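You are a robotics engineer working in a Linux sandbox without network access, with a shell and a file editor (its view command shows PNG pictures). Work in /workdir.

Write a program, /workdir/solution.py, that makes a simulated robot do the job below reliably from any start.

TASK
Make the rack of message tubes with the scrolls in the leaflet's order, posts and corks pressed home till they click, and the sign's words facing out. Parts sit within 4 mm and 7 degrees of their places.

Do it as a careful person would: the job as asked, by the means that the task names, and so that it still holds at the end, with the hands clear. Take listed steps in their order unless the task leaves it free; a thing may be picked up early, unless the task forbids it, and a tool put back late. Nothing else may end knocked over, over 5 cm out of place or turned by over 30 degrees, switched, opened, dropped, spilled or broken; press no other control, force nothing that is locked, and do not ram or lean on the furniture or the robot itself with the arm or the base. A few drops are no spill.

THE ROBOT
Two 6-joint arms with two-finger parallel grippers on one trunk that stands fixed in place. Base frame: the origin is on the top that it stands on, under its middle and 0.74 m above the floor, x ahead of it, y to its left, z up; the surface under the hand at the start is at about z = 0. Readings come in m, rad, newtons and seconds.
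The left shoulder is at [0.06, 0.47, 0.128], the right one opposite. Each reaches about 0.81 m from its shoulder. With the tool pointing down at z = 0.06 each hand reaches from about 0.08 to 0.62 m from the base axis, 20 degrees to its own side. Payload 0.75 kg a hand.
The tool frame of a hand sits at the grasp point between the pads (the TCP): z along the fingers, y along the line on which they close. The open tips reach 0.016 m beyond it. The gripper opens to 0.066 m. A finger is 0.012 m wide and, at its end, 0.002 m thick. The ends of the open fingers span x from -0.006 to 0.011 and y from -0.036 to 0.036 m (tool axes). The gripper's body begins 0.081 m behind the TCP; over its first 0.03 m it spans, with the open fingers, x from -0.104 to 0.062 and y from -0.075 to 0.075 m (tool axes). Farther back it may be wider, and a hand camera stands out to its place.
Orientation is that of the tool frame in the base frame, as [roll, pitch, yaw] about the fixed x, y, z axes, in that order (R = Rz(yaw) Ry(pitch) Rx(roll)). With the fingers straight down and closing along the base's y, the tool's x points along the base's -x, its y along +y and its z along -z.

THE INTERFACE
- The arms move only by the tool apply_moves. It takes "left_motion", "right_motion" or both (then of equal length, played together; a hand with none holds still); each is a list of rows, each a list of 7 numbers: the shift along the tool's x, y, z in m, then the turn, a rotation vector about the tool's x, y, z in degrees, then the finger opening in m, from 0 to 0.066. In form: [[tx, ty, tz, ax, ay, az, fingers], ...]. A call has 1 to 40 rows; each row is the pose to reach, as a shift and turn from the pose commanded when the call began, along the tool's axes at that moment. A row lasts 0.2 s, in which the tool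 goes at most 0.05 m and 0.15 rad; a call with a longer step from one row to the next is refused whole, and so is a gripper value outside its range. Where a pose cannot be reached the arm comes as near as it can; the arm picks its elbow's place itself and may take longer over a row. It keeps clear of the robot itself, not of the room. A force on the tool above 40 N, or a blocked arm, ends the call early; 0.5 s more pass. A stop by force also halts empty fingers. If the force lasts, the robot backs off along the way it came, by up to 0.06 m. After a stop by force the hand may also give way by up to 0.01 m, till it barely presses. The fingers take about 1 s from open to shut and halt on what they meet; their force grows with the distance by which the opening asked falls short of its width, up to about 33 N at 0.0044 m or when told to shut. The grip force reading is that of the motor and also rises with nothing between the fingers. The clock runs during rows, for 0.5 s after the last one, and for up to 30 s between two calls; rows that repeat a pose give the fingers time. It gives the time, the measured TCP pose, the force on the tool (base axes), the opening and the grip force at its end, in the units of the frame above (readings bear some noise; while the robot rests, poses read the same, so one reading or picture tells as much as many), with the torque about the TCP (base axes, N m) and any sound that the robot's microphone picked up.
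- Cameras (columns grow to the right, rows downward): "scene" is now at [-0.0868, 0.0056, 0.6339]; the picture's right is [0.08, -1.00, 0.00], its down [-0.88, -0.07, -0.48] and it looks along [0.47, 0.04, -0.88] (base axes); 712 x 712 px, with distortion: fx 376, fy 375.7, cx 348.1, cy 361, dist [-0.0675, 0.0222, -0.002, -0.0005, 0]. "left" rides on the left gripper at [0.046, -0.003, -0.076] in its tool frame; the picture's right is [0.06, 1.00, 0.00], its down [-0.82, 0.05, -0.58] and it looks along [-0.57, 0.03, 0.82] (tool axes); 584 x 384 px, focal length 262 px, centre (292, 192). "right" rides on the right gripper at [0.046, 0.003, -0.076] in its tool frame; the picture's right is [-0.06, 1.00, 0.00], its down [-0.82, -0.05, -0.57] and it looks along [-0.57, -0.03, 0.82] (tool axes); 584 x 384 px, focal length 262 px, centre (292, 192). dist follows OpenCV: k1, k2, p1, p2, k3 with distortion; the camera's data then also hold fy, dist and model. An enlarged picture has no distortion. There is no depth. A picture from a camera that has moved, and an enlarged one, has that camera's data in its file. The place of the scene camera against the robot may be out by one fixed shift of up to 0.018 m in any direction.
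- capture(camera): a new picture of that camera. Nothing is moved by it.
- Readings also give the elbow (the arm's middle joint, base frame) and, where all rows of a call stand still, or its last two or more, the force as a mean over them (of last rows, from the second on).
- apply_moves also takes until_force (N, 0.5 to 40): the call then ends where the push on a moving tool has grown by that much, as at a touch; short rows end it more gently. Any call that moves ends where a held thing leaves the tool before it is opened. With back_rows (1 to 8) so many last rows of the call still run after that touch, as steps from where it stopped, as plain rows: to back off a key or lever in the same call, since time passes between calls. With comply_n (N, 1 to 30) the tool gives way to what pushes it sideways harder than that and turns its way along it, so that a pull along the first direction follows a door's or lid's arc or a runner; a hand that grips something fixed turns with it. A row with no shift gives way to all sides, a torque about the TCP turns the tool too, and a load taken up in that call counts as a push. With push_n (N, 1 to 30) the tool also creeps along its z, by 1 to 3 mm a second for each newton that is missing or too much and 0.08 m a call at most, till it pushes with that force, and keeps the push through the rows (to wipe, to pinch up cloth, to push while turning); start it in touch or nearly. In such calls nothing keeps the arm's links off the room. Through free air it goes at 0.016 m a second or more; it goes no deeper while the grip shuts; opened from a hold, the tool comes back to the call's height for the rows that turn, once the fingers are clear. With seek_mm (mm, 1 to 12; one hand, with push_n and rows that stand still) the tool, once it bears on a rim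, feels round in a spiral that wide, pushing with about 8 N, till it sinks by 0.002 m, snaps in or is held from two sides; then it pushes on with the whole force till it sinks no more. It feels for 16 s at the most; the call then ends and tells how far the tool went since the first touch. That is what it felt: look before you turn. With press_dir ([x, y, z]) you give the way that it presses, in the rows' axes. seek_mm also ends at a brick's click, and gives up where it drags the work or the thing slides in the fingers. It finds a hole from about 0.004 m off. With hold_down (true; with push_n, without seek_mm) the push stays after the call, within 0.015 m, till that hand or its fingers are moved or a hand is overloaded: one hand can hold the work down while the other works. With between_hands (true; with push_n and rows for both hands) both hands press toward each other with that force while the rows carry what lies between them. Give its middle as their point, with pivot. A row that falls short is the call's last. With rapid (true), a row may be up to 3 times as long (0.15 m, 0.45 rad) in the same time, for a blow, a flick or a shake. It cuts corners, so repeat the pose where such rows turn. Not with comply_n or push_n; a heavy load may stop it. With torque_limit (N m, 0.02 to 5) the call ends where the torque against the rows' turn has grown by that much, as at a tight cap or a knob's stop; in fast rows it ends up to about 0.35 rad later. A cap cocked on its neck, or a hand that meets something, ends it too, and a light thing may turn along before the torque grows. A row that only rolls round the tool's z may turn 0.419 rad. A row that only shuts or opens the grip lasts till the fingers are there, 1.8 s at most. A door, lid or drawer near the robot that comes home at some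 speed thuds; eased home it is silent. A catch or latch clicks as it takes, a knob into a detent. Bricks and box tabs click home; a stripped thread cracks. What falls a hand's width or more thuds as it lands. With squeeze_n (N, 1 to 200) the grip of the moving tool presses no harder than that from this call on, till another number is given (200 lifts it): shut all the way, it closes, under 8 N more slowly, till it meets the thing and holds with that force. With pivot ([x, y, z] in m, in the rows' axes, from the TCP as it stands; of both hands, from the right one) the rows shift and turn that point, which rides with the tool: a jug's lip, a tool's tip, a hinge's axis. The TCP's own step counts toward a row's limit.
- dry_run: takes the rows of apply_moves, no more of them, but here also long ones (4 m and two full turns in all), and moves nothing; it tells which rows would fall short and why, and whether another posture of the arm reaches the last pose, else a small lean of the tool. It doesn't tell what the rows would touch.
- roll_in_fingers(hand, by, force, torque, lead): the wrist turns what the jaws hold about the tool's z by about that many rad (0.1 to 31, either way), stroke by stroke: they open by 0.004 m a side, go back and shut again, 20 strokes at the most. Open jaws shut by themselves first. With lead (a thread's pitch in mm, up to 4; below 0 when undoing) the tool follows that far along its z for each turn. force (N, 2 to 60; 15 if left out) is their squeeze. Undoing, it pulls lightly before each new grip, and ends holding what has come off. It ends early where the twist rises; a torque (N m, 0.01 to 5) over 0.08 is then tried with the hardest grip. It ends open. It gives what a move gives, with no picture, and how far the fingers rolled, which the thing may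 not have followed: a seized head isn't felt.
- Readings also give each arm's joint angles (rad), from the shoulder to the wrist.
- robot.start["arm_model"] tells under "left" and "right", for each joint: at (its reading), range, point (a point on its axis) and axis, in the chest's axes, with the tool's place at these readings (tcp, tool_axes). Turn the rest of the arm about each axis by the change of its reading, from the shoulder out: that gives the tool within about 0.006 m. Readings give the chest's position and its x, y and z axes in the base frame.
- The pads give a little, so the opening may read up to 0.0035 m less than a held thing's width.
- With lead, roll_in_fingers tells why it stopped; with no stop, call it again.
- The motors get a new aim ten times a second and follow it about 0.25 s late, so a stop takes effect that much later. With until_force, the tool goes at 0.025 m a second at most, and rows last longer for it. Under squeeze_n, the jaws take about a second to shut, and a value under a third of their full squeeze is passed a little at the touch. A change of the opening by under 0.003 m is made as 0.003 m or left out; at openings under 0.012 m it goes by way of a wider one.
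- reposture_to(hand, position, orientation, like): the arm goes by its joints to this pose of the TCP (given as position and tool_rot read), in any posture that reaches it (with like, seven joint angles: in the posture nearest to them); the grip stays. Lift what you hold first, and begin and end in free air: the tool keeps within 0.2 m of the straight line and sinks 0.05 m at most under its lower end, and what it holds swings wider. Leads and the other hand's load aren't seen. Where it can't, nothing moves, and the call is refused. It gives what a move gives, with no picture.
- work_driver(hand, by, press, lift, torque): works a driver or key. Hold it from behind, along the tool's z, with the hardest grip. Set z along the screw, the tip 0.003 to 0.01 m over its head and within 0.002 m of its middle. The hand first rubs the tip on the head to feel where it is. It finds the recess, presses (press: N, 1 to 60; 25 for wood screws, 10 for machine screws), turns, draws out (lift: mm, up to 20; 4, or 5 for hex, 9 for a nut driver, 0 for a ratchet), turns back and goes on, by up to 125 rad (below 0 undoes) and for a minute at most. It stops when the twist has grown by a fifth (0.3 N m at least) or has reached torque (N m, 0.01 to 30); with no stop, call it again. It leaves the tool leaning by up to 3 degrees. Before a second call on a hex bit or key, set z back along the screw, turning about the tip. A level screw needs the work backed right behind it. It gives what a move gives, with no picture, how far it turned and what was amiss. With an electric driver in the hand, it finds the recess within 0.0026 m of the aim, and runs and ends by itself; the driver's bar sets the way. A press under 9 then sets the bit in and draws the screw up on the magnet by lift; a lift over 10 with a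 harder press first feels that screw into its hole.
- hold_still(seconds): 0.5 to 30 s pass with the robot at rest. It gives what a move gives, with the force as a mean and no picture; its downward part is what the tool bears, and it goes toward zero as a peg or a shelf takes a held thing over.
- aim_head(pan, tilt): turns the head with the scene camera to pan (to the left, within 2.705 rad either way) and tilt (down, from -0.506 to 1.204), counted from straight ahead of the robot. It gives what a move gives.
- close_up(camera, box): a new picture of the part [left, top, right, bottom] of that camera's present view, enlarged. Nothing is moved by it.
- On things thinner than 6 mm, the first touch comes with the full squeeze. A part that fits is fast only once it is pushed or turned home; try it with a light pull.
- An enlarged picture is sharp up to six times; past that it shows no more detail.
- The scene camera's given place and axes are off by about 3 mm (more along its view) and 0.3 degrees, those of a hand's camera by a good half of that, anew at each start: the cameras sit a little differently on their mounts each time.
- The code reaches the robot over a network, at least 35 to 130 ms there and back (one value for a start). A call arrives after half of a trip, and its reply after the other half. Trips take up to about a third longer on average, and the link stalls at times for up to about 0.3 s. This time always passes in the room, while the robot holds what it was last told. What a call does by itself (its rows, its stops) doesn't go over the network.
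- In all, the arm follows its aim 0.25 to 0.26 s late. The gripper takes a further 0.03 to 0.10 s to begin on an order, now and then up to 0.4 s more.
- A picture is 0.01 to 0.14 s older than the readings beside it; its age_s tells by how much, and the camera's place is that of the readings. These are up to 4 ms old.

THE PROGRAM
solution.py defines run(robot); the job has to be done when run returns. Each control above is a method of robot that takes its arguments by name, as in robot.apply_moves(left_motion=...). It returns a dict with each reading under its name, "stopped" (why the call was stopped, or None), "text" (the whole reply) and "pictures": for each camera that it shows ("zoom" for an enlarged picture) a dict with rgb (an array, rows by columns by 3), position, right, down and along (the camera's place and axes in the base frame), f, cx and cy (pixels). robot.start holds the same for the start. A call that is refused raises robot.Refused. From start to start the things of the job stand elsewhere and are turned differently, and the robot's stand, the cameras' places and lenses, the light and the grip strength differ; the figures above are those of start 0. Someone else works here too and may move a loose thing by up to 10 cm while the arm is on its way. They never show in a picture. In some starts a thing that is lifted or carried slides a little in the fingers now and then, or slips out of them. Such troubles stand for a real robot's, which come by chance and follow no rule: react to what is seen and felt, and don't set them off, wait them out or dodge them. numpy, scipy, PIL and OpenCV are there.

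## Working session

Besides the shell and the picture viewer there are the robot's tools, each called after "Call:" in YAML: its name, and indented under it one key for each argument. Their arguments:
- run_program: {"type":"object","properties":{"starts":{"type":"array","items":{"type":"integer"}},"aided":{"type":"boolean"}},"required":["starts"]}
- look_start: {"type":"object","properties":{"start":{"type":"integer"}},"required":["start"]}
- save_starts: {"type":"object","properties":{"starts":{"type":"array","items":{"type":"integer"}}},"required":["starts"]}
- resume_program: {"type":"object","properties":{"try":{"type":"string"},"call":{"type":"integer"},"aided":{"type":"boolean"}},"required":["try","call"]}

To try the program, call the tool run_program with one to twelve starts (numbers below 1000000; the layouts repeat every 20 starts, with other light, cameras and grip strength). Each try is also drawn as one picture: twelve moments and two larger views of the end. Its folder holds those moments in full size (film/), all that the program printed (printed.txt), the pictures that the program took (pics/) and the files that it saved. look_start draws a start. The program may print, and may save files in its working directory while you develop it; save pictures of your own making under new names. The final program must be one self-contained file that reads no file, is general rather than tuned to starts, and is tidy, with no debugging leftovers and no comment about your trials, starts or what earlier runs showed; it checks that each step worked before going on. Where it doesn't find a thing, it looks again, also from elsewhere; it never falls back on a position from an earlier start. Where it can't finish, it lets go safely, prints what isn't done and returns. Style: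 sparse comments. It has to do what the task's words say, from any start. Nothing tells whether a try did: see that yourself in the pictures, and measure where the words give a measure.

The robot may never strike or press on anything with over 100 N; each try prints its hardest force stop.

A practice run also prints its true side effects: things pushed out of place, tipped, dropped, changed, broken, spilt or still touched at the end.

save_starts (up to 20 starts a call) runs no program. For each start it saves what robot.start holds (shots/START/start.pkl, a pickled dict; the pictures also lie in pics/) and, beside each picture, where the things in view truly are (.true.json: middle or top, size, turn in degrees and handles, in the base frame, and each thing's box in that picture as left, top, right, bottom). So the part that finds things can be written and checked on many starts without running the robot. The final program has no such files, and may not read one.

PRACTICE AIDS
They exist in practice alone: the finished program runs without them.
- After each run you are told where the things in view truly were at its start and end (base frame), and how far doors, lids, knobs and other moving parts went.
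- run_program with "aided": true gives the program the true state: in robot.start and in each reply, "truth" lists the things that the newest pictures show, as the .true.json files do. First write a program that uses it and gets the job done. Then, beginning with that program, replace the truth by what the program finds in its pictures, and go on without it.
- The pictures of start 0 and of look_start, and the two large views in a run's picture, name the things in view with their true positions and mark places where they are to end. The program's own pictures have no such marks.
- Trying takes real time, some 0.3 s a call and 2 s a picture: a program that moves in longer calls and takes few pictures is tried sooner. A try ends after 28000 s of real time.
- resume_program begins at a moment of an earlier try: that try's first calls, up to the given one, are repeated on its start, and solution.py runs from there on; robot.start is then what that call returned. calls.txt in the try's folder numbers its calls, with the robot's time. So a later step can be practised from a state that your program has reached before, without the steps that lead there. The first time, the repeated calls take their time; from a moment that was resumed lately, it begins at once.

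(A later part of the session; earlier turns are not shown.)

View /workdir/runs/007_start1/film.png

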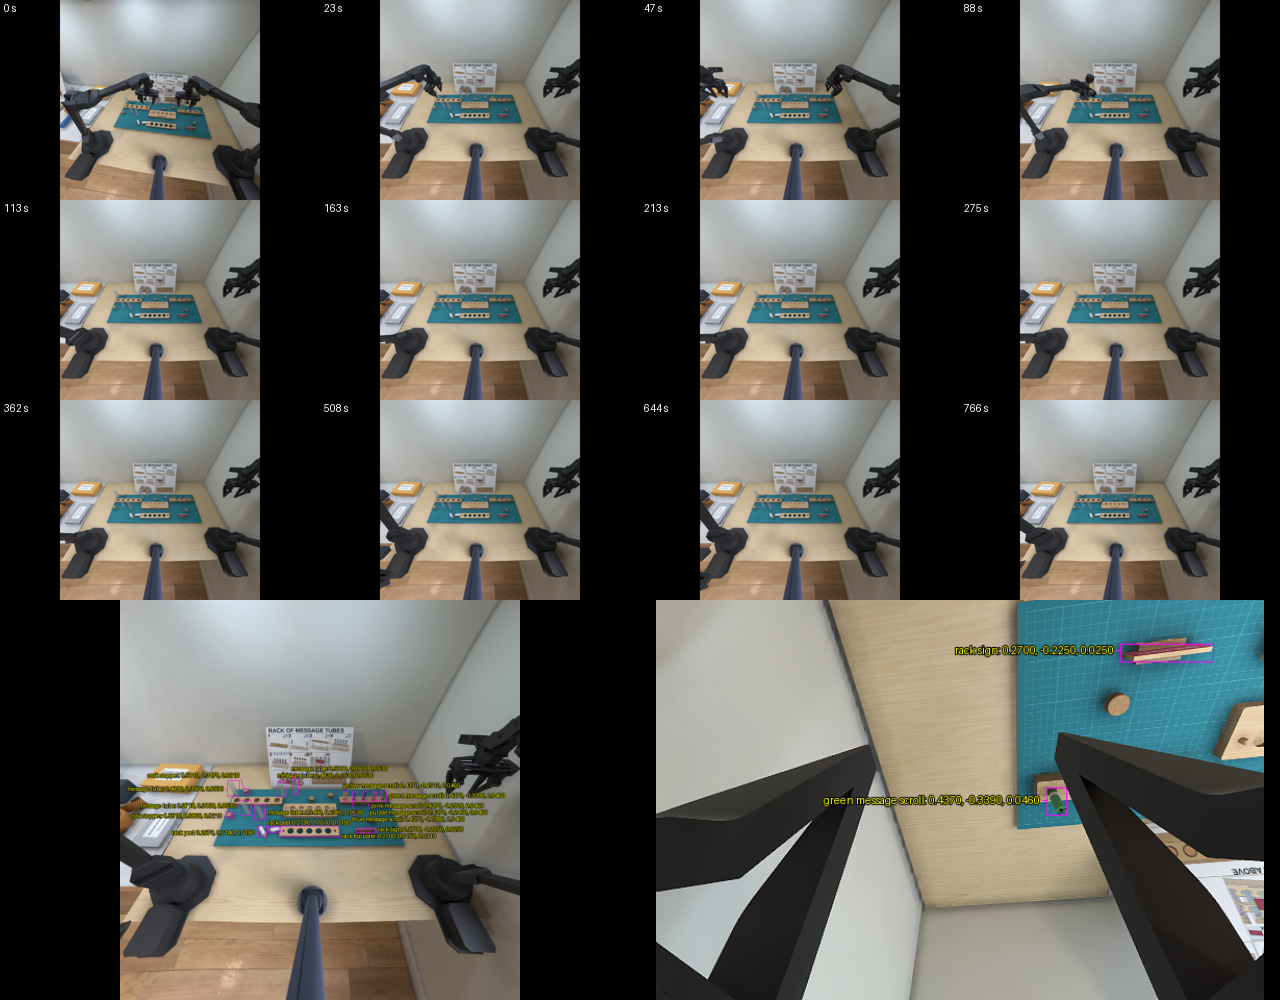

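```bash
cd /workdir && ls && wc -l src/*.py dev/*.py && cat src/a_geometry.py src/b_things.py
```

```text
build.py
dev
mont.py
pics
runs
shots
solution.py
src
start0
tab.py
v
  102 src/a_geometry.py
  142 src/b_things.py
  201 src/c_view.py
  294 src/d_find.py
  187 src/e_arm.py
   77 src/f_plan.py
  124 src/g_site.py
   91 src/h_hands.py
  124 dev/core.py
   17 dev/devtail.py
   70 dev/hand.py
   16 dev/io_.py
   23 dev/kin.py
   36 dev/logwrap.py
   39 dev/see.py
   14 dev/t1.py
   12 dev/t10.py
    8 dev/t11.py
   16 dev/t12.py
   13 dev/t2.py
   17 dev/t3.py
   17 dev/t4.py
   31 dev/t5.py
   34 dev/t5b.py
   14 dev/t6.py
   12 dev/t7.py
   24 dev/t8.py
   28 dev/t9.py
   29 dev/u1.py
   19 dev/u2.py
   10 dev/u3.py
   19 dev/u4.py
   31 dev/x1.py
 1891 total
"""Builds the rack of message tubes that the leaflet shows.

All poses are in the frame of the cutting mat (origin on the table under its middle). The mat's
printed grid tells where each camera truly is, and the hand cameras so calibrate the arms.
"""
import re

import cv2
import numpy as np
from numpy.linalg import inv, norm
from scipy.spatial.transform import Rotation

UP = np.array([0.0, 0.0, 1.0])
DEG = np.pi / 180


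# ---------------------------------------------------------------- geometry

def unit(v):
    return v / (norm(v, axis=-1, keepdims=True) + 1e-12)


def turn(axis, angle):
    angle = np.asarray(angle, float)
    i, j = (axis + 1) % 3, (axis + 2) % 3
    R = np.zeros(angle.shape + (3, 3))
    R[..., axis, axis] = 1
    R[..., i, i] = R[..., j, j] = np.cos(angle)
    R[..., j, i], R[..., i, j] = np.sin(angle), -np.sin(angle)
    return R


def rot(vector):
    return Rotation.from_rotvec(np.array(vector, float)).as_matrix()


def frame(p=(0, 0, 0), R=np.eye(3)):
    p = np.asarray(p, float)
    T = np.zeros(np.broadcast_shapes(p.shape[:-1], R.shape[:-2]) + (4, 4))
    T[..., :3, :3], T[..., :3, 3], T[..., 3, 3] = R, p, 1
    return T


def nudged(T, x):
    return frame(T[..., :3, 3] + x[..., :3], rot(x[..., 3:6]) @ T[..., :3, :3])


def offset(A, B):
    """The nudge that takes pose B to pose A."""
    R = A[..., :3, :3] @ np.swapaxes(B[..., :3, :3], -1, -2)
    return np.concatenate([A[..., :3, 3] - B[..., :3, 3], Rotation.from_matrix(R).as_rotvec()], -1)


def lifted(T, dz):
    return frame(np.multiply.outer(dz, UP)) @ T


def carry(T, points):
    return points @ np.swapaxes(T[..., :3, :3], -1, -2) + T[..., None, :3, 3]


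def lattice(*axes):
    return np.stack(np.meshgrid(*axes, indexing='ij'), -1).reshape(-1, len(axes))


def segment(a, b, step):
    """Edges are rows of a point and a direction."""
    a, b = np.array(a, float), np.array(b, float)
    n = max(2, int(norm(b - a) / step))
    return np.c_[a + (b - a) * (np.arange(n)[:, None] + 0.5) / n, np.tile(unit(b - a), (n, 1))]


def rectangle(x, y, half_x, half_y, z, step):
    corners = [(x + i * half_x, y + j * half_y, z) for i, j in ((-1, 1), (-1, -1), (1, -1), (1, 1))]
    return np.vstack([segment(corners[k - 1], corners[k], step) for k in range(4)])


def circle(x, y, r, z, step):
    a = np.linspace(0, 2 * np.pi, max(8, int(2 * np.pi * r / step)), endpoint=False)
    return np.c_[x + r * np.cos(a), y + r * np.sin(a), z + 0 * a, -np.sin(a), np.cos(a), 0 * a]


def placed(T, edges):
    return np.c_[carry(T, edges[:, :3]), edges[:, 3:] @ T[:3, :3].T]


def solve(residual, prior, scale, x=None, rounds=4):
    """Robust least squares with a prior about zero; gives the solution and the data's information."""
    x = np.zeros(len(prior)) if x is None else x
    for _ in range(rounds):
        r = residual(x)
        J = np.stack([(residual(x + e * 1e-5) - r) / 1e-5 for e in np.eye(len(x))], 1)
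        w = 1 / (1 + (r / scale) ** 2) ** 2 / scale ** 2
        info = J.T @ (J * w[:, None])
        x = x - np.linalg.solve(info + prior, J.T @ (w * r) + prior @ x)
    return x, info


def weights(*sigmas):
    return np.diag(1 / np.hstack(sigmas) ** 2)


# ---------------------------------------------------------------- the things of the job

MAT_HALF, MAT_TOP = np.array([0.16, 0.40]), 0.010
GRID_PITCH = 0.010
ROW_X, POCKETS, STUDS = 0.008, np.arange(2, -3, -1) * 0.040, (0.110, -0.110)
SLOT_X = -0.026
BASE_HEIGHT, POCKET_DEPTH, SLOT_DEPTH = 0.016, 0.010, 0.008
POST_BODY = 0.040

# A solid is (radius or box half sizes, bottom, top); a hole is (x, y, radius) in the top face.
SOLIDS = {
    'post': [(0.009, 0, POST_BODY), (0.004, POST_BODY, 0.050)],
    'tube': [(0.012, 0, 0.085)],
    'cork': [(0.009, 0, 0.009), (0.0127, 0.009, 0.021)],
    'scroll': [(0.0065, 0, 0.066)],
    'plate': [((0.022, 0.125), 0, 0.006)],
    'sign': [((0.0025, 0.040), 0, 0.030)],
    'base': [((0.036, 0.125), 0, BASE_HEIGHT)],
    'tube block': [((0.022, 0.125), 0, 0.016)],
    'scroll block': [((0.018, 0.115), 0, 0.022)],
    'leaflet': [((0.001, 0.2125), 0, 0.302)],
}
HOLES = {
    'tube': [(0, 0, 0.0096)],
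    'plate': [(0, y, 0.0133) for y in POCKETS] + [(0, y, 0.0042) for y in STUDS],
    'base': [(ROW_X, y, 0.0132) for y in POCKETS],
    'tube block': [(0, k * 0.050, 0.0135) for k in range(-2, 3)],
    'scroll block': [(0, k * 0.047, 0.0075) for k in range(-2, 3)],
}
ROUND = ('post', 'tube', 'cork', 'scroll')


class Thing:
    def __init__(self, kind, pose, hue=None):
        self.kind, self.pose, self.hue = kind, pose, hue
        self.solids = SOLIDS[kind]
        self.length = self.solids[-1][2]
        self.radius = max(np.ravel(s[0])[0] for s in self.solids)
        self.seat = None

    def at(self, x=0.0, y=0.0, z=0.0):
        return self.pose[:3] @ [x, y, z, 1]

    @property
    def middle(self):
        return self.at(z=self.length / 2)

    @property
    def standing(self):
        return self.pose[2, 2] > 0.9

    def hides(self, eye, points, grow=-0.0003):
        """Which of the points the thing hides from the eye."""
        back = inv(self.pose)
        P = carry(back, points)
        d = carry(back, eye[None]) - P
        d = np.where(abs(d) < 1e-9, 1e-9, d)
        hidden = np.zeros(len(P), bool)
        for size, bottom, top in self.solids:
            spans = [((bottom - grow - P[:, 2]) / d[:, 2], (top + grow - P[:, 2]) / d[:, 2])]
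            if self.kind in ROUND:
                a = (d[:, :2] ** 2).sum(1)
                b = (d[:, :2] * P[:, :2]).sum(1) / a
                s = np.sqrt(np.maximum(b * b - ((P[:, :2] ** 2).sum(1) - (size + grow) ** 2) / a, 0))
                spans.append((-b - s, -b + s))
            else:
                spans += [((-h - grow - P[:, k]) / d[:, k], (h + grow - P[:, k]) / d[:, k])
                          for k, h in enumerate(size)]
            spans = np.sort(spans, 1)
            hidden |= np.maximum(spans[:, 0].max(0), 0) < np.minimum(spans[:, 1].min(0), 1)
        return hidden

    def contour(self, eye, step=0.002):
        """The edges that show from the eye, in the thing's own frame."""
        e = carry(inv(self.pose), eye[None])[0]
        edges = [circle(*hole, self.length, step) for hole in HOLES.get(self.kind, [])]
        for size, bottom, top in self.solids:
            if self.kind in ROUND:
                spread = np.arccos(min(1, size / (norm(e[:2]) + 1e-9)))
                sides = [size * np.array([np.cos(a), np.sin(a)])
                         for a in np.arctan2(e[1], e[0]) + np.array([-spread, spread])]
                edges += [circle(0, 0, size, z, step) for z in (bottom, top)]
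            else:
                sides = lattice([-1, 1], [-1, 1]) * size
                edges += [rectangle(0, 0, *size, z, 2 * step) for z in (bottom, top)]
            edges += [segment((*p, bottom), (*p, top), step) for p in sides]
        if self.kind == 'base':
            edges.append(rectangle(SLOT_X, 0, 0.0026, 0.0403, self.length, 2 * step))
        edges = np.vstack(edges)
        if self.kind == 'tube':
            return edges
        return edges[~self.hides(eye, carry(self.pose, edges[:, :3]), -0.0001)]

    def corners(self):
        """Points whose hull is the thing, in its own frame."""
        rims = [circle(0, 0, size, z, 0.006) if self.kind in ROUND else rectangle(0, 0, *size, z, 0.008)
                for size, *ends in self.solids for z in ends]
        return np.vstack(rims)[:, :3]

    def footprints(self):
        """Rows of x, y, yaw, half length, half width, corner radius, top."""
        if self.kind in ROUND and abs(self.pose[2, 2]) > 0.9:
            return [(*self.at(z=(bottom + top) / 2)[:2], 0, 0, 0, r, max(self.at(z=bottom)[2], self.at(z=top)[2]))
                    for r, bottom, top in self.solids]
        if self.kind == 'leaflet':
            yaw, half = np.arctan2(-self.pose[0, 1], self.pose[1, 1]), self.solids[0][0][1]
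            return [(*(self.at(z=z)[:2] + [0.1, 0]), yaw, 0.1, half, 0, self.at(z=z + 0.03)[2])
                    for z in np.arange(0, self.length, 0.03)]
        P = carry(self.pose, self.corners())
        (x, y), (w, h), angle = cv2.minAreaRect(P[:, :2].astype('f4') * 1000)
        return [(x / 1000, y / 1000, angle * DEG, w / 2000, h / 2000, 0, P[:, 2].max())]


def hidden_by(things, eye, points, grow=-0.0003):
    hidden = np.zeros(len(points), bool)
    for thing in things:
        hidden |= thing.hides(eye, points, grow)
    return hidden


def distances(footprints, points):
    """Distance of each point from the nearest of the upright columns."""
    nearest = np.full(points.shape[:-1], 1.0)
    lo, hi = points.reshape(-1, 3).min(0), points.reshape(-1, 3).max(0)
    for x, y, yaw, half_x, half_y, r, top in footprints:
        reach = np.hypot(half_x, half_y) + r + 0.04
        if top + 0.04 < lo[2] or (lo[:2] - reach > (x, y)).any() or (hi[:2] + reach < (x, y)).any():
            continue
        dx, dy = points[..., 0] - x, points[..., 1] - y
        c, s = np.cos(yaw), np.sin(yaw)
        u, v = abs(c * dx + s * dy) - half_x, abs(c * dy - s * dx) - half_y
        side = np.hypot(np.maximum(u, 0), np.maximum(v, 0)) + np.minimum(np.maximum(u, v), 0) - r
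        above = points[..., 2] - top
        d = np.hypot(np.maximum(side, 0), np.maximum(above, 0)) + np.minimum(np.maximum(side, above), 0)
        nearest = np.minimum(nearest, d)
    return nearest


def floor_at(xy):
    return np.where((abs(xy[..., :2]) < MAT_HALF).all(-1), MAT_TOP, 0.0)
```

```bash
cd /workdir && cat src/e_arm.py src/f_plan.py
```

```text
# ---------------------------------------------------------------- the arms

UPPER_ARM, FOREARM, HAND, CRANK = 0.30594, 0.300, 0.1998, 0.1974
JOINT_LOW = np.array([-2.9, -1.7, 0.55, -1.35, 0.25, -2.9])
JOINT_HIGH = np.array([2.9, 1.15, 2.95, 1.35, 2.1, 2.9])
JOINT_STIFFNESS = np.array([43, 265, 227, 10, 37, 10.4])
FINGER_TIP, WIDE_OPEN = 0.016, 0.066
# Spread of the errors in the joint readings, the shoulder's place, and the camera's place and turn.
CALIBRATION_PRIOR = weights([0.015] * 3, [0.05] * 3, [0.008] * 3, [0.002] * 3, [0.005] * 3)
VIEW_NOISE = inv(weights([0.0002] * 3, [0.0007] * 3))


def forward(q):
    waist = turn(2, q[..., 0])
    R = waist @ turn(1, q[..., 1] + q[..., 2])
    wrist = (waist @ turn(1, q[..., 1] + CRANK))[..., 2] * UPPER_ARM + R[..., 2] * FOREARM
    R = R @ turn(2, q[..., 3]) @ turn(1, q[..., 4]) @ turn(2, q[..., 5])
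    return frame(wrist + R[..., 2] * HAND, R)


def inverse(T):
    w = T[..., :3, 3] - T[..., :3, 2] * HAND
    waist, out = np.arctan2(w[..., 1], w[..., 0]), norm(w[..., :2], axis=-1)
    bend = np.arccos(np.clip(((w ** 2).sum(-1) - UPPER_ARM ** 2 - FOREARM ** 2) / (2 * UPPER_ARM * FOREARM), -1, 1))
    upper = np.arctan2(out, w[..., 2]) - np.arctan2(FOREARM * np.sin(bend), UPPER_ARM + FOREARM * np.cos(bend))
    R = np.swapaxes(turn(2, waist) @ turn(1, upper + bend), -1, -2) @ T[..., :3, :3]
    return np.stack([waist, upper - CRANK, bend + CRANK, np.arctan2(R[..., 1, 2], R[..., 0, 2]),
                     np.arccos(np.clip(R[..., 2, 2], -1, 1)), np.arctan2(R[..., 2, 1], -R[..., 2, 0])], -1)


def jacobian(q):
    return offset(forward(q + np.eye(6) * 1e-5), forward(q)).T / 1e-5


def pointing(azimuth, tilt=0.0, roll=0.0):
    return turn(2, azimuth) @ turn(1, np.pi - tilt) @ turn(2, roll)


def finger_points(opening, side):
    points = []
    for back in (0, 0.004, 0.009, 0.015, 0.022, 0.030, 0.040, 0.052, 0.066, 0.078):
        k = min(back / 0.066, 1)
        xs = np.linspace(-0.004 - 0.025 * k, 0.010 + 0.018 * k, 3 + int(3 * k))
        points.append(lattice(xs, side * (opening / 2 + np.array([0, 0.002 + 0.024 * k])), [FINGER_TIP - back]))
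    return np.vstack(points)


def gripper_points(opening):
    """Points on the gripper's skin, and the room that each should keep."""
    fingers = np.vstack([finger_points(opening, side) for side in (-1, 1)])
    body = np.vstack([
        lattice(np.linspace(-0.032, 0.032, 5), np.linspace(-0.075, 0.075, 11), [-0.078]),
        lattice([-0.032, 0.032], np.linspace(-0.075, 0.075, 7), [-0.105]),
        lattice([0.046, 0.062], [-0.015, 0, 0.015], [-0.078, -0.100]),
        lattice(np.linspace(-0.104, -0.050, 4), [-0.024, 0, 0.024], [-0.088]),
        lattice([-0.115], [-0.024, 0, 0.024], [-0.110, -0.135]),
        lattice([-0.04, 0, 0.04], [-0.04, 0, 0.04], [-0.14, -0.18, -0.22])])
    points = np.vstack([fingers, body])
    return points, np.clip((FINGER_TIP - points[:, 2]) * 0.06, 0, 0.012)


class Arm:
    def __init__(self, robot, side):
        self.robot, self.side, self.sign = robot, side, 1 if side == 'left' else -1
        self.stand = frame([0.06, 0.47 * self.sign, 0.128])
        self.origin = np.eye(4)
        self.errors, self.covariance, self.views = np.zeros(15), inv(CALIBRATION_PRIOR), []
        self.opening, self.held, self.hold = WIDE_OPEN, None, None
        self.read(robot.start)
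        self.aim = self.joints
        self.mount = inv(self.stand @ forward(self.joints)) @ stated_pose(robot.start['pictures'][side])
        self.rest = inverse(frame([0.19, -0.02 * self.sign, 0.172], pointing(0)))

    def read(self, reply):
        self.reply = reply
        R = Rotation.from_euler('xyz', reply[self.side + '_tool_rot']).as_matrix()
        self.joints = inverse(inv(self.stand) @ frame(reply[self.side + '_position'], R))
        self.width = reply[self.side + '_gripper_width']

    def tool(self, q, errors=None):
        errors = self.errors if errors is None else errors
        return frame(errors[6:9]) @ self.origin @ self.stand @ forward(q + errors[:6])

    def camera(self, q, errors):
        return self.tool(q, errors) @ frame(errors[9:12]) @ self.mount @ frame(R=rot(errors[12:]))

    def joints_for(self, T):
        return inverse(inv(frame(self.errors[6:9]) @ self.origin @ self.stand) @ T) - self.errors[:6]

    @property
    def pose(self):
        return self.tool(self.joints)

    @property
    def shoulder(self):
        return (self.origin @ self.stand)[:3, 3]

    def reset(self):
        """Goes to the resting pose, after which the commanded pose is known."""
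        T = self.stand @ forward(self.rest)
        self.read(self.robot.reposture_to(hand=self.side, position=T[:3, 3].tolist(),
                                          orientation=Rotation.from_matrix(T[:3, :3]).as_euler('xyz').tolist()))
        self.aim = self.rest

    def play(self, aims, **options):
        """One row for each set of joints; tells whether all were played."""
        for first in range(0, len(aims), 40):
            chunk = np.array(aims[first:first + 40])
            steps = offset(inv(forward(self.aim)) @ forward(chunk), np.eye(4))
            rows = np.c_[steps[:, :3], steps[:, 3:] / DEG, np.full(len(chunk), self.opening)]
            self.read(self.robot.apply_moves(**{self.side + '_motion': rows.tolist()}, **options))
            self.aim = chunk[-1]
            if self.reply['stopped']:
                print('%s arm stopped: %s' % (self.side, self.reply['stopped']))
                self.aim = self.joints
                return False
        return True

    def sweep(self, vias, step=0.035, **options):
        """Moves the aim through the sets of joints, in rows no longer than the step."""
        aims, last = [], self.aim
        for q in vias:
            poses = forward(np.linspace(last, q, 9))
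            travel = offset(poses[1:], poses[:-1])
            n = 8 * max(norm(travel[:, :3], axis=1).max() / step, norm(travel[:, 3:], axis=1).max() / 0.13)
            aims += list(np.linspace(last, q, int(n) + 2)[1:])
            last = q
        return self.play(aims, **options)

    def shift(self, change, step=0.012, about=(0, 0, 0), **options):
        """Shifts the aim along a straight line, turning it about a point of the tool."""
        start = self.tool(self.aim) @ frame(about)
        n = int(max(norm(change[:3]) / step, norm(change[3:]) / 0.08)) + 1
        poses = nudged(start, np.outer(np.arange(1, n + 1) / n, change)) @ inv(frame(about))
        return self.play(self.joints_for(poses), **options)

    def error(self, goal, about=(0, 0, 0)):
        return offset(goal @ frame(about), self.pose @ frame(about))

    def steer(self, goal, about=(0, 0, 0), aside=0.0008, height=0.0012, tries=8):
        """Brings the tool down to the goal by its readings; the shoulder's friction forbids overshoot."""
        for _ in range(tries):
            e = self.error(goal, about)
            if norm(e[:2]) < aside and e[2] > -height and norm(e[3:]) < 0.02:
                return True
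            e[2] = min(0, max(e[2] + 0.0003, 0.8 * e[2] - 0.001))
            e[3:] *= 0.8 * (norm(e[3:]) > 0.008)
            if not self.shift(e, about=about):
                return False
        return False

    def grip(self, opening, **options):
        self.opening = opening
        return self.play([self.aim], **options)

    def look(self, things):
        """A picture by the hand's camera; where it shows the mat well, it also refines the calibration."""
        picture = self.robot.capture(camera=self.side)['pictures'][self.side]
        q = inverse(inv(self.stand) @ stated_pose(picture) @ inv(self.mount))
        view = View(picture, self.camera(q, self.errors))
        for side in (-1, 1):
            view.blot(view.free, carry(self.tool(q), finger_points(self.width + 0.002, side)))
        view.free = cv2.erode(view.free, np.ones((7, 7)))
        J = np.stack([offset(self.camera(q, self.errors + e * 1e-5), view.pose) for e in np.eye(15)], 1) / 1e-5
        spread = J @ self.covariance @ J.T + 9 * VIEW_NOISE
        unsure = np.trace(spread[3:, 3:]) > 0.012 ** 2
        info = view.locate(spread, things, (8, 4, 3) if unsure else (), search=unsure)
        view.located = info is not None
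        if view.located:
            self.views.append((q, view.pose, np.linalg.cholesky(inv(inv(info + np.eye(6)) + VIEW_NOISE))))
            self.calibrate()
        view.tool = self.tool(q)
        view.miss = offset(view.pose, self.camera(q, self.errors))
        view.pose = self.camera(q, self.errors)
        return view

    def calibrate(self):
        q, seen, root = (np.array(a) for a in zip(*self.views))

        def misfit(errors):
            return np.einsum('ni,nij->nj', offset(self.camera(q, errors), seen), root).ravel()

        for scale in (300.0, 20.0, 4.0):
            self.errors, info = solve(misfit, CALIBRATION_PRIOR / scale ** 2, scale, self.errors, 2)
        self.covariance = inv(info * scale ** 2 + CALIBRATION_PRIOR)


# ---------------------------------------------------------------- planning

# Round things: the height on the axis that is gripped, and the tool's z at which the axis passes.
GRIP_POINT = {'post': (0.029, 0.008), 'tube': (0.073, 0.007), 'cork': (0.0165, 0.0115), 'scroll': (0.059, 0.009)}
PAD_X = 0.003
PITCHES = np.array([-180, -150, -135, -120, -90, -55, -45, -35, -25, -12, 0, 12, 22, 32, 42, 52, 60, 90, 120, 135, 150]) * DEG
CLEAR_HEIGHT = 0.128


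def hold_for(kind, pitch):
    """The pose of a thing in the tool frame; at pitch 0 the fingers point at its top."""
    height, depth = GRIP_POINT[kind]
    if abs(pitch) > 0.5:
        depth = max(depth, FINGER_TIP - 0.35 * SOLIDS[kind][0][0] - 0.001)
    return frame([PAD_X, 0, depth], turn(1, np.pi + pitch)) @ frame([0, 0, -height])


def hover_over(tools, extra):
    """Raises tool poses till the gripper and its load pass over everything."""
    points = np.vstack([gripper_points(WIDE_OPEN)[0], extra])
    return lifted(tools, np.maximum(CLEAR_HEIGHT - carry(tools, points)[..., 2].min(-1), 0.03))


def reachable(q):
    return ((q > JOINT_LOW) & (q < JOINT_HIGH)).all(-1)


def rate_tools(arm, tools, footprints, opening, load):
    """How awkward it is to come straight down to each tool pose; infinite where it can't be done."""
    cost = np.full(len(tools), np.inf)
    q, above = arm.joints_for(tools), arm.joints_for(lifted(hover_over(tools, load), 0.02))
    ok = reachable(q) & reachable(above) & (abs(q - above).max(1) < 1.2) & (tools[:, 2, 2] < -0.45)
    if ok.any():
        points, margin = gripper_points(opening)
        P = carry(tools[ok], points)
        room = (distances(footprints, P) - margin).min(1)
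        ground = (distances([(0, 0, 0, *MAT_HALF, 0, MAT_TOP), (0, 0, 0, 9, 9, 0, 0)], P) - margin).min(1)
        cramped = 3 * np.exp(-np.maximum(room, 0) / 0.003) + np.exp(-np.maximum(ground, 0) / 0.001)
        strained = 0.5 * q[ok, 3] ** 2 + 0.05 * q[ok, 5] ** 2 + np.exp((JOINT_LOW[2] - above[ok, 2]) / 0.12)
        cost[ok] = np.where((room > 0.001) & (ground > 0), cramped + strained + 2 * (1 + tools[ok, 2, 2]), np.inf)
    return cost


def best_tool(arm, thing, pose, hold, footprints):
    """The best tool pose for holding the thing so at the pose: its cost, and the thing's pose turned to suit."""
    if abs(pose[2, 2]) > 0.9:
        poses = pose @ frame(R=turn(2, np.arange(24) * 15 * DEG))
    else:
        level = unit(np.cross(UP, pose[:3, 2]))
        flat = frame(pose[:3, 3], np.c_[np.cross(level, pose[:3, 2]), level, pose[:3, 2]])
        poses = flat @ frame(R=turn(2, np.add.outer([0, 180], [0, -12, 12, -25, 25]).ravel() * DEG))
    cost = rate_tools(arm, poses @ inv(hold), footprints, 2 * thing.radius + 0.012, carry(hold, thing.corners()))
    return cost.min(), poses[cost.argmin()]


def route(arm, goal, footprints):
    """Joint vias from the arm's aim to the goal that keep the gripper and its load off the things."""
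    points, margin = gripper_points(WIDE_OPEN)
    if arm.held:
        load = carry(arm.hold, arm.held.corners())
        points, margin = np.vstack([points, load]), np.r_[margin, np.zeros(len(load))]
    half = (arm.aim + goal) / 2
    best = None
    for up, inward in ((0, 0), (0.03, 0), (0.05, 0.05), (0.08, 0.12), (0.10, 0.2)):
        T = arm.tool(half)
        via = arm.joints_for(frame(up * UP + inward * unit((arm.shoulder - T[:3, 3]) * [1, 1, 0])) @ T)
        if up and not (reachable(via) and abs(via - half).max() < 1.2):
            continue
        path = np.vstack([np.linspace(arm.aim, via, 12), np.linspace(via, goal, 12)])[2:-2]
        room = (distances(footprints, carry(lifted(arm.tool(path), -0.012), points)) - margin).min()
        if best is None or room > best[0] + 0.002:
            best = room, [via, goal]
        if room > 0.008:
            break
    return best[1]
```

```bash
cd /workdir && cat src/g_site.py src/h_hands.py dev/x1.py dev/devtail.py dev/logwrap.py build.py
```

```text
# ---------------------------------------------------------------- the workplace

MAT_AREA = (-MAT_HALF, MAT_HALF)
WORK_AREA = (np.array([-0.27, -0.52]), np.array([0.28, 0.54]))
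# Places of the left hand over the mat (x, y, azimuth, tilt) from which its camera surveys it.
TOUR = [(-0.10, 0.22, 0, 0), (0.06, 0.25, 0, 0.1), (-0.03, 0.08, -1.5, 0.45), (0.0, 0.28, 1.4, 0), (-0.02, 0.2, 2.0, -0.2)]


class Trouble(Exception):
    """A step can't be done."""


class Site:
    """What is known of the table, and the looking that keeps it so."""

    def __init__(self, robot):
        self.robot, self.things, self.stands = robot, [], []
        self.arms = [Arm(robot, side) for side in ('left', 'right')]
        for arm in self.arms:
            arm.reset()
        robot.aim_head(pan=0.0, tilt=0.9)
        self.raw = robot.capture(camera='scene')['pictures']['scene']
        self.find_mat()
        for kind in ('base', 'plate', 'tube block', 'scroll block', 'sign'):
            self.things += find([self.scene], kind, 1, MAT_AREA, self.things)

    def all(self, kind):
        return [t for t in self.things if t.kind == kind]

    def one(self, kind):
        if not self.all(kind):
            raise Trouble('the %s is not to be seen' % kind)
        return self.all(kind)[0]

    def footprints(self, *without):
        robot = [(0.03, 0, 0.03, 0.7), (0.03, 0, 0.055, 0.03), (0.06, 0.47, 0.125, 0.03), (0.06, -0.47, 0.125, 0.03),
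                 (0.06, 0.47, 0.08, 0.2), (0.06, -0.47, 0.08, 0.2)]
        rows = [(*(self.origin @ [x, y, 0, 1])[:2], 0, 0, 0, r, top) for x, y, r, top in robot]
        return rows + self.stands + [row for t in self.things if t not in without for row in t.footprints()]

    def zoom(self, points, eye, least=0.0):
        """An enlarged picture of the scene camera that takes in the points."""
        d = carry(inv(eye), points)
        uv = d[:, :2] / d[:, 2:]
        middle, half = (uv.min(0) + uv.max(0)) / 2, max(np.ptp(uv, axis=0).max() / 2, least)
        k1, k2 = self.raw.get('dist', [0, 0])[:2]
        r2 = middle @ middle
        centre = middle * (1 + k1 * r2 + k2 * r2 ** 2) * self.raw['f'] + [self.raw['cx'], self.raw['cy']]
        size = self.raw['rgb'].shape[0]
        half = np.clip(half * self.raw['f'], size / 12, size / 2 - 1)
        centre = np.clip(centre, half, size - half)
        box = np.r_[centre - half, centre + half].round().astype(int).tolist()
        return self.robot.close_up(camera='scene', box=box)['pictures']['zoom']

    def panorama(self):
        (x0, y0), (x1, y1) = WORK_AREA
        strips = [lattice([x0, x1], [y], [0, 0.04]) for y in np.linspace(y0, y1, 7)[1::2]]
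        pictures = [self.zoom(np.vstack([s, s + [0, 0.06, 0], s - [0, 0.06, 0]]), self.eye) for s in strips]
        self.scene = View(stitch(pictures, np.median([p['f'] for p in pictures])), self.eye)
        return self.scene

    def find_mat(self):
        stated = stated_pose(self.raw)
        picture = self.zoom(lattice([0.12, 0.72], [-0.45, 0.45], [0, 0.1]), stated)
        view = View(picture, stated)
        cells = lattice(np.arange(0, 0.8, 0.003), np.arange(-0.7, 0.7, 0.003), [MAT_TOP])
        teal = view.sample(view.teal * (view.green > 0.12), view.project(cells)).reshape(len(np.unique(cells[:, 0])), -1) > 0.5
        count, labels, stats, _ = cv2.connectedComponentsWithStats(cv2.morphologyEx(teal.astype('u1'), cv2.MORPH_OPEN, np.ones((3, 3))))
        if count < 2:
            raise Trouble('the mat is not to be seen')
        centre, _, angle = cv2.minAreaRect(cells[labels.ravel() == 1 + stats[1:, 4].argmax(), :2].astype('f4'))
        view.pose = inv(frame([*centre, 0], turn(2, ((angle + 45) % 90 - 45) * DEG))) @ stated
        view.locate(inv(weights([0.02] * 3, [0.02] * 3)), [], (16, 8, 4, 2))
        self.eye = view.pose
        if self.panorama().locate(inv(weights([0.01] * 3, [0.01] * 3)), [], (10, 4)) is None:
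            raise Trouble("the mat's grid can't be made out")
        self.eye = view.pose = self.scene.pose
        origin = self.eye @ inv(stated)
        yaw = turn(2, np.arctan2(origin[1, 0], origin[0, 0]))
        self.origin = frame((self.eye[:3, 3] - yaw @ stated[:3, 3]) * [1, 1, 0], yaw)
        for arm in self.arms:
            arm.origin = self.origin
        leaflet = find_leaflet(view)
        if leaflet is None:
            raise Trouble('the leaflet is not to be seen')
        self.things.append(leaflet)

    def travel(self, arm, joints):
        for other in self.arms:
            if other is not arm:
                self.park(other)
        arm.sweep(route(arm, joints, self.footprints(arm.held)))

    def park(self, arm):
        if arm.aim is not arm.rest:
            arm.sweep(route(arm, arm.rest, self.footprints(arm.held)))
            arm.aim = arm.rest

    def tour(self, arm, stops=TOUR):
        views = []
        for x, y, azimuth, tilt in stops:
            joints = arm.joints_for(frame([x, y * arm.sign, 0.21], pointing(azimuth * arm.sign, tilt)))
            if reachable(joints):
                self.travel(arm, joints)
                arm.play([arm.aim])
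                views.append(arm.look(self.things))
        return [view for view in views if view.located]

    def find_scrolls(self):
        block = self.one('scroll block')
        for x, y, _ in HOLES['scroll block']:
            scroll = Thing('scroll', block.pose @ frame([x, y, HOLE_FLOOR]))
            upper = carry(scroll.pose, lattice([0], [-0.002, 0, 0.002], np.linspace(0.042, 0.058, 8)))
            scroll.hue = tuple(np.median(self.scene.sample(tones(self.scene), self.scene.project(upper)), 0))
            self.things.append(scroll)

    def survey(self):
        views = [self.scene] + [view for arm in self.arms for view in self.tour(arm)]
        self.find_scrolls()
        for kind, count in (('tube', 5), ('post', 2), ('cork', 5)):
            self.things += find(views, kind, count, WORK_AREA, self.things)
        return views


# ---------------------------------------------------------------- handling

SQUEEZE = {'post': 33, 'tube': 20, 'cork': 33, 'scroll': 8, 'plate': 25, 'sign': 15}


def in_axes(prior, R):
    """A prior given along the axes R, in the mat's axes."""
    both = np.kron(np.eye(2), R)
    return both @ prior @ both.T


def rise(site, arm):
    load = carry(arm.hold, arm.held.corners()) if arm.held else np.zeros((0, 3))
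    height = hover_over(arm.pose, load)[2, 3]
    arm.shift(np.r_[0, 0, max(height + 0.025 - arm.tool(arm.aim)[2, 3], 0.01), 0, 0, 0], step=0.02)


def come_over(site, arm, tool):
    load = carry(arm.hold, arm.held.corners()) if arm.held else np.zeros((0, 3))
    site.travel(arm, arm.joints_for(lifted(hover_over(tool, load), 0.018)))


def see_hold(site, arm, reach=0.005):
    """Measures how the thing sits in the fingers; gives how well the picture bears it out."""
    thing = arm.held
    thing.pose = arm.pose @ arm.hold
    view = arm.look(site.things)
    thing.pose = view.tool @ arm.hold
    fit(thing, [view], [], in_axes(weights([0.002, 0.001, 0.002], [0.015, 0.05, 0.015]), view.tool[:3, :3]), reach)
    hold = inv(view.tool) @ thing.pose
    note('hold', thing.kind, offset(hold @ frame([0, 0, thing.length / 2]), arm.hold @ frame([0, 0, thing.length / 2])) * 1e3, support(thing, [view], []), view.located, view.miss * 1e3)
    picture(view, [thing])
    arm.hold = hold
    return view


def pick(site, arm, thing, hold):
    _, pose = best_tool(arm, thing, thing.pose, hold, site.footprints(thing))
    tool = pose @ inv(hold)
    arm.opening = 2 * thing.radius + 0.012
    come_over(site, arm, tool)
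    top = carry(thing.pose, thing.corners())[:, 2].max()
    arm.steer(lifted(tool, top + 0.03 - tool[2, 3]), aside=0.004, height=0.01)
    view = arm.look(site.things)
    before = thing.middle
    fit(thing, [view], site.things, rest_prior(thing), 0.007)
    note('see', thing.kind, (thing.middle - before) * 1e3, support(thing, [view], site.things), view.located, view.miss * 1e3)
    picture(view, [thing])
    _, pose = best_tool(arm, thing, thing.pose, hold, site.footprints(thing))
    tool = pose @ inv(hold)
    arm.steer(lifted(tool, top + 0.022 - tool[2, 3]), aside=0.002, height=0.005)
    ok = arm.steer(tool)
    note('at', ok, arm.error(tool) * 1e3)
    arm.grip(0, squeeze_n=SQUEEZE[thing.kind])
    note('shut', arm.width, arm.reply[arm.side + '_gripper_force'], arm.error(tool) * 1e3)
    hold = inv(arm.pose) @ pose
    hold[1, 3] -= (hold @ [0, 0, GRIP_POINT[thing.kind][0], 1])[1]
    arm.held, arm.hold = thing, hold
    see_hold(site, arm)
    rise(site, arm)


def aimed(arm, thing, pose):
    """The tool pose nearest the present one that puts the held thing at the pose."""
    if thing.kind in ROUND:
        now = arm.pose @ arm.hold
        R = now[:3, :3].T @ pose[:3, :3]
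        pose = pose @ frame(R=turn(2, np.arctan2(R[0, 1] - R[1, 0], R[0, 0] + R[1, 1])))
    return pose @ inv(arm.hold)


def bring(site, arm, pose, gap):
    """Carries the held thing to the gap above the pose, measuring its hold on the way."""
    thing = arm.held
    _, pose = best_tool(arm, thing, pose, arm.hold, site.footprints(thing))
    come_over(site, arm, pose @ inv(arm.hold))
    arm.steer(lifted(pose, gap + 0.014) @ inv(arm.hold), aside=0.002, height=0.006)
    see_hold(site, arm)
    tool = pose @ inv(arm.hold)
    ok = arm.steer(lifted(tool, gap), about=arm.hold[:3, 3], aside=0.0005)
    note('over', ok, arm.error(lifted(tool, gap), arm.hold[:3, 3]) * 1e3)
    return tool


def let_go(site, arm):
    thing = arm.held
    thing.pose = arm.pose @ arm.hold
    arm.held = None
    arm.grip(2 * thing.radius + 0.010)


def run(robot):
    robot=wrap(robot)
    try: body(robot)
    finally: robot.save()
def bear(arm,tool,about,tag,forces):
    last=0
    for F in forces:
        q=arm.joints; J=jacobian(q); R=(arm.origin)[:3,:3]
        lever=R.T@(arm.pose[:3,:3]@about); f=np.array([0,0,-(F-last)]); last=F
        arm.sweep([arm.aim+J.T@np.r_[f,np.cross(lever,f)]/JOINT_STIFFNESS],step=.005)
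        note(tag,F,'err',arm.error(tool,about)*1e3,'dq',(arm.aim-arm.joints)*1e3,arm.reply[arm.side+'_ft_force'],re.findall(r'[^\n]*(?:click|sound|thud)[^\n]*',arm.reply['text']))
def body(robot):
    site=Site(robot); views=site.survey()
    for a in site.arms: note(a.side,len(a.views),a.errors*1e3,np.sqrt(np.diag(a.covariance))*1e3)
    for v in views[1:]: note('miss',v.miss*1e3)
    picture(site.scene,site.things)
    base=site.one('base'); arm=site.arms[0]
    post=max(site.all('post'),key=lambda t:t.middle[1])
    spot=frame([-.04,.2,MAT_TOP])
    opts=[(best_tool(arm,post,post.pose,hold_for('post',p),site.footprints(post))[0]+best_tool(arm,post,spot,hold_for('post',p),site.footprints(post))[0],p/DEG) for p in PITCHES]
    note([(round(c,1),round(p)) for c,p in opts if c<99])
    pick(site,arm,post,hold_for('post',min(opts)[1]*DEG))
    tool=bring(site,arm,spot,.004); arm.steer(tool,arm.hold[:3,3]); note('down',arm.error(tool,arm.hold[:3,3])*1e3)
    let_go(site,arm); rise(site,arm); post.pose=spot
    pick(site,arm,post,hold_for('post',0))
    tool=bring(site,arm,base.pose@frame([ROW_X,STUDS[0],BASE_HEIGHT]),.013)
    for k in range(7):
        e=arm.error(tool,arm.hold[:3,3]); e[2]=-.003; e[3:]*=.5; arm.shift(e,about=arm.hold[:3,3]); note('in',arm.error(tool,arm.hold[:3,3])*1e3,(arm.aim-arm.joints)*1e3,arm.reply[arm.side+'_ft_force'])
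    note(arm.reply['text'])
    bear(arm,tool,arm.hold[:3,3],'press',[4,8,12,16,20,24,28,0]); see_hold(site,arm)
    let_go(site,arm); rise(site,arm); site.park(arm)
import sys,os,time,pickle; sys.path.insert(0,'/workdir/dev')
import logwrap
np.set_printoptions(precision=1,suppress=True,linewidth=200)
ROBOT=None; T0=time.time(); LOG=[]
def calls(): return len(ROBOT.log)-1 if isinstance(ROBOT,logwrap.Rec) else ROBOT.i
def note(*a):
    t='[%d] '%calls()+' '.join('%.3g'%x if isinstance(x,(float,np.floating)) else str(x) for x in a)
    if isinstance(ROBOT,logwrap.Rec): open('notes.txt','a').write(t+'\n')
    else: LOG.append(t)
def picture(view,things,k=1):
    img=None
    for t in things: img=logwrap.draw(view,placed(t.pose,t.contour(view.eye)),img=img,k=k)
    d='' if isinstance(ROBOT,logwrap.Rec) else '/workdir/v/'
    cv2.imwrite(d+'o%03d.jpg'%calls(),(view.rgb if img is None else img)[:,:,::-1],[1,92])
def wrap(robot):
    global ROBOT
    ROBOT=robot if isinstance(robot,logwrap.Replay) else logwrap.Rec(robot); return ROBOT
import pickle,glob,cv2,numpy as np
class Rec:
    def __init__(s,robot):
        s.r=robot; s.start=robot.start; s.Refused=robot.Refused; s.log=[('start',{},s.strip(robot.start))]; s.truth=robot.start.get('truth')
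    def strip(s,r):
        return {a:(b if a!='pictures' else {c:{x:y for x,y in p.items() if x!='rgb'} for c,p in b.items()}) for a,b in r.items() if a!='truth' or r['pictures']}
    def __getattr__(s,n):
        def f(**k):
            r=getattr(s.r,n)(**k); s.log.append((n,k,s.strip(r))); s.truth=r.get('truth'); return r
        return f
    def save(s): pickle.dump(s.log,open('log.pkl','wb'))
class Done(Exception): pass
class Replay:
    class Refused(Exception): pass
    def __init__(s,d,stop=None):
        s.d=d; s.log=pickle.load(open(d+'/log.pkl','rb')); s.i=0; s.stop=stop; s.start=s.get(0); s.truth=s.start.get('truth')
    def get(s,i):
        r=dict(s.log[i][2]); r['pictures']={c:dict(p,rgb=cv2.imread('%s/pics/%03d_%s.png'%(s.d,i,c))[:,:,::-1].copy()) for c,p in r['pictures'].items()}
        return r
    def __getattr__(s,n):
        def f(**k):
            s.i+=1
            if s.i>=len(s.log) or s.i==s.stop or s.log[s.i][0]!=n: raise Done((s.i,n))
            r=s.get(s.i); s.truth=r.get('truth',s.truth); return r
        return f
    def save(s): pass
def draw(v,P,col=(255,0,0),img=None,k=1):
    img=cv2.resize(v.rgb,None,fx=k,fy=k,interpolation=cv2.INTER_CUBIC) if img is None else img
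    for u in (v.project(P[:,:3])+.5)*k-.5:
        if abs(u).max()<5000: cv2.circle(img,tuple((u*8).astype(int)),6,col,-1,cv2.LINE_AA,3)
    return img
def show(ims,cols,name='/workdir/v/a.png'):
    h=max(i.shape[0] for i in ims);w=max(i.shape[1] for i in ims)
    W=np.zeros((h*((len(ims)+cols-1)//cols),w*cols,3),'u1')
    for k,i in enumerate(ims): W[k//cols*h:k//cols*h+i.shape[0],k%cols*w:k%cols*w+i.shape[1]]=i
    cv2.imwrite(name,W[:,:,::-1])
import sys,glob
tail=sys.argv[1:] 
files=sorted(glob.glob('/workdir/src/[a-y]_*.py'))+tail
open('/workdir/solution.py','w').write(''.join(open(f).read() for f in files).rstrip()+'\n')
```

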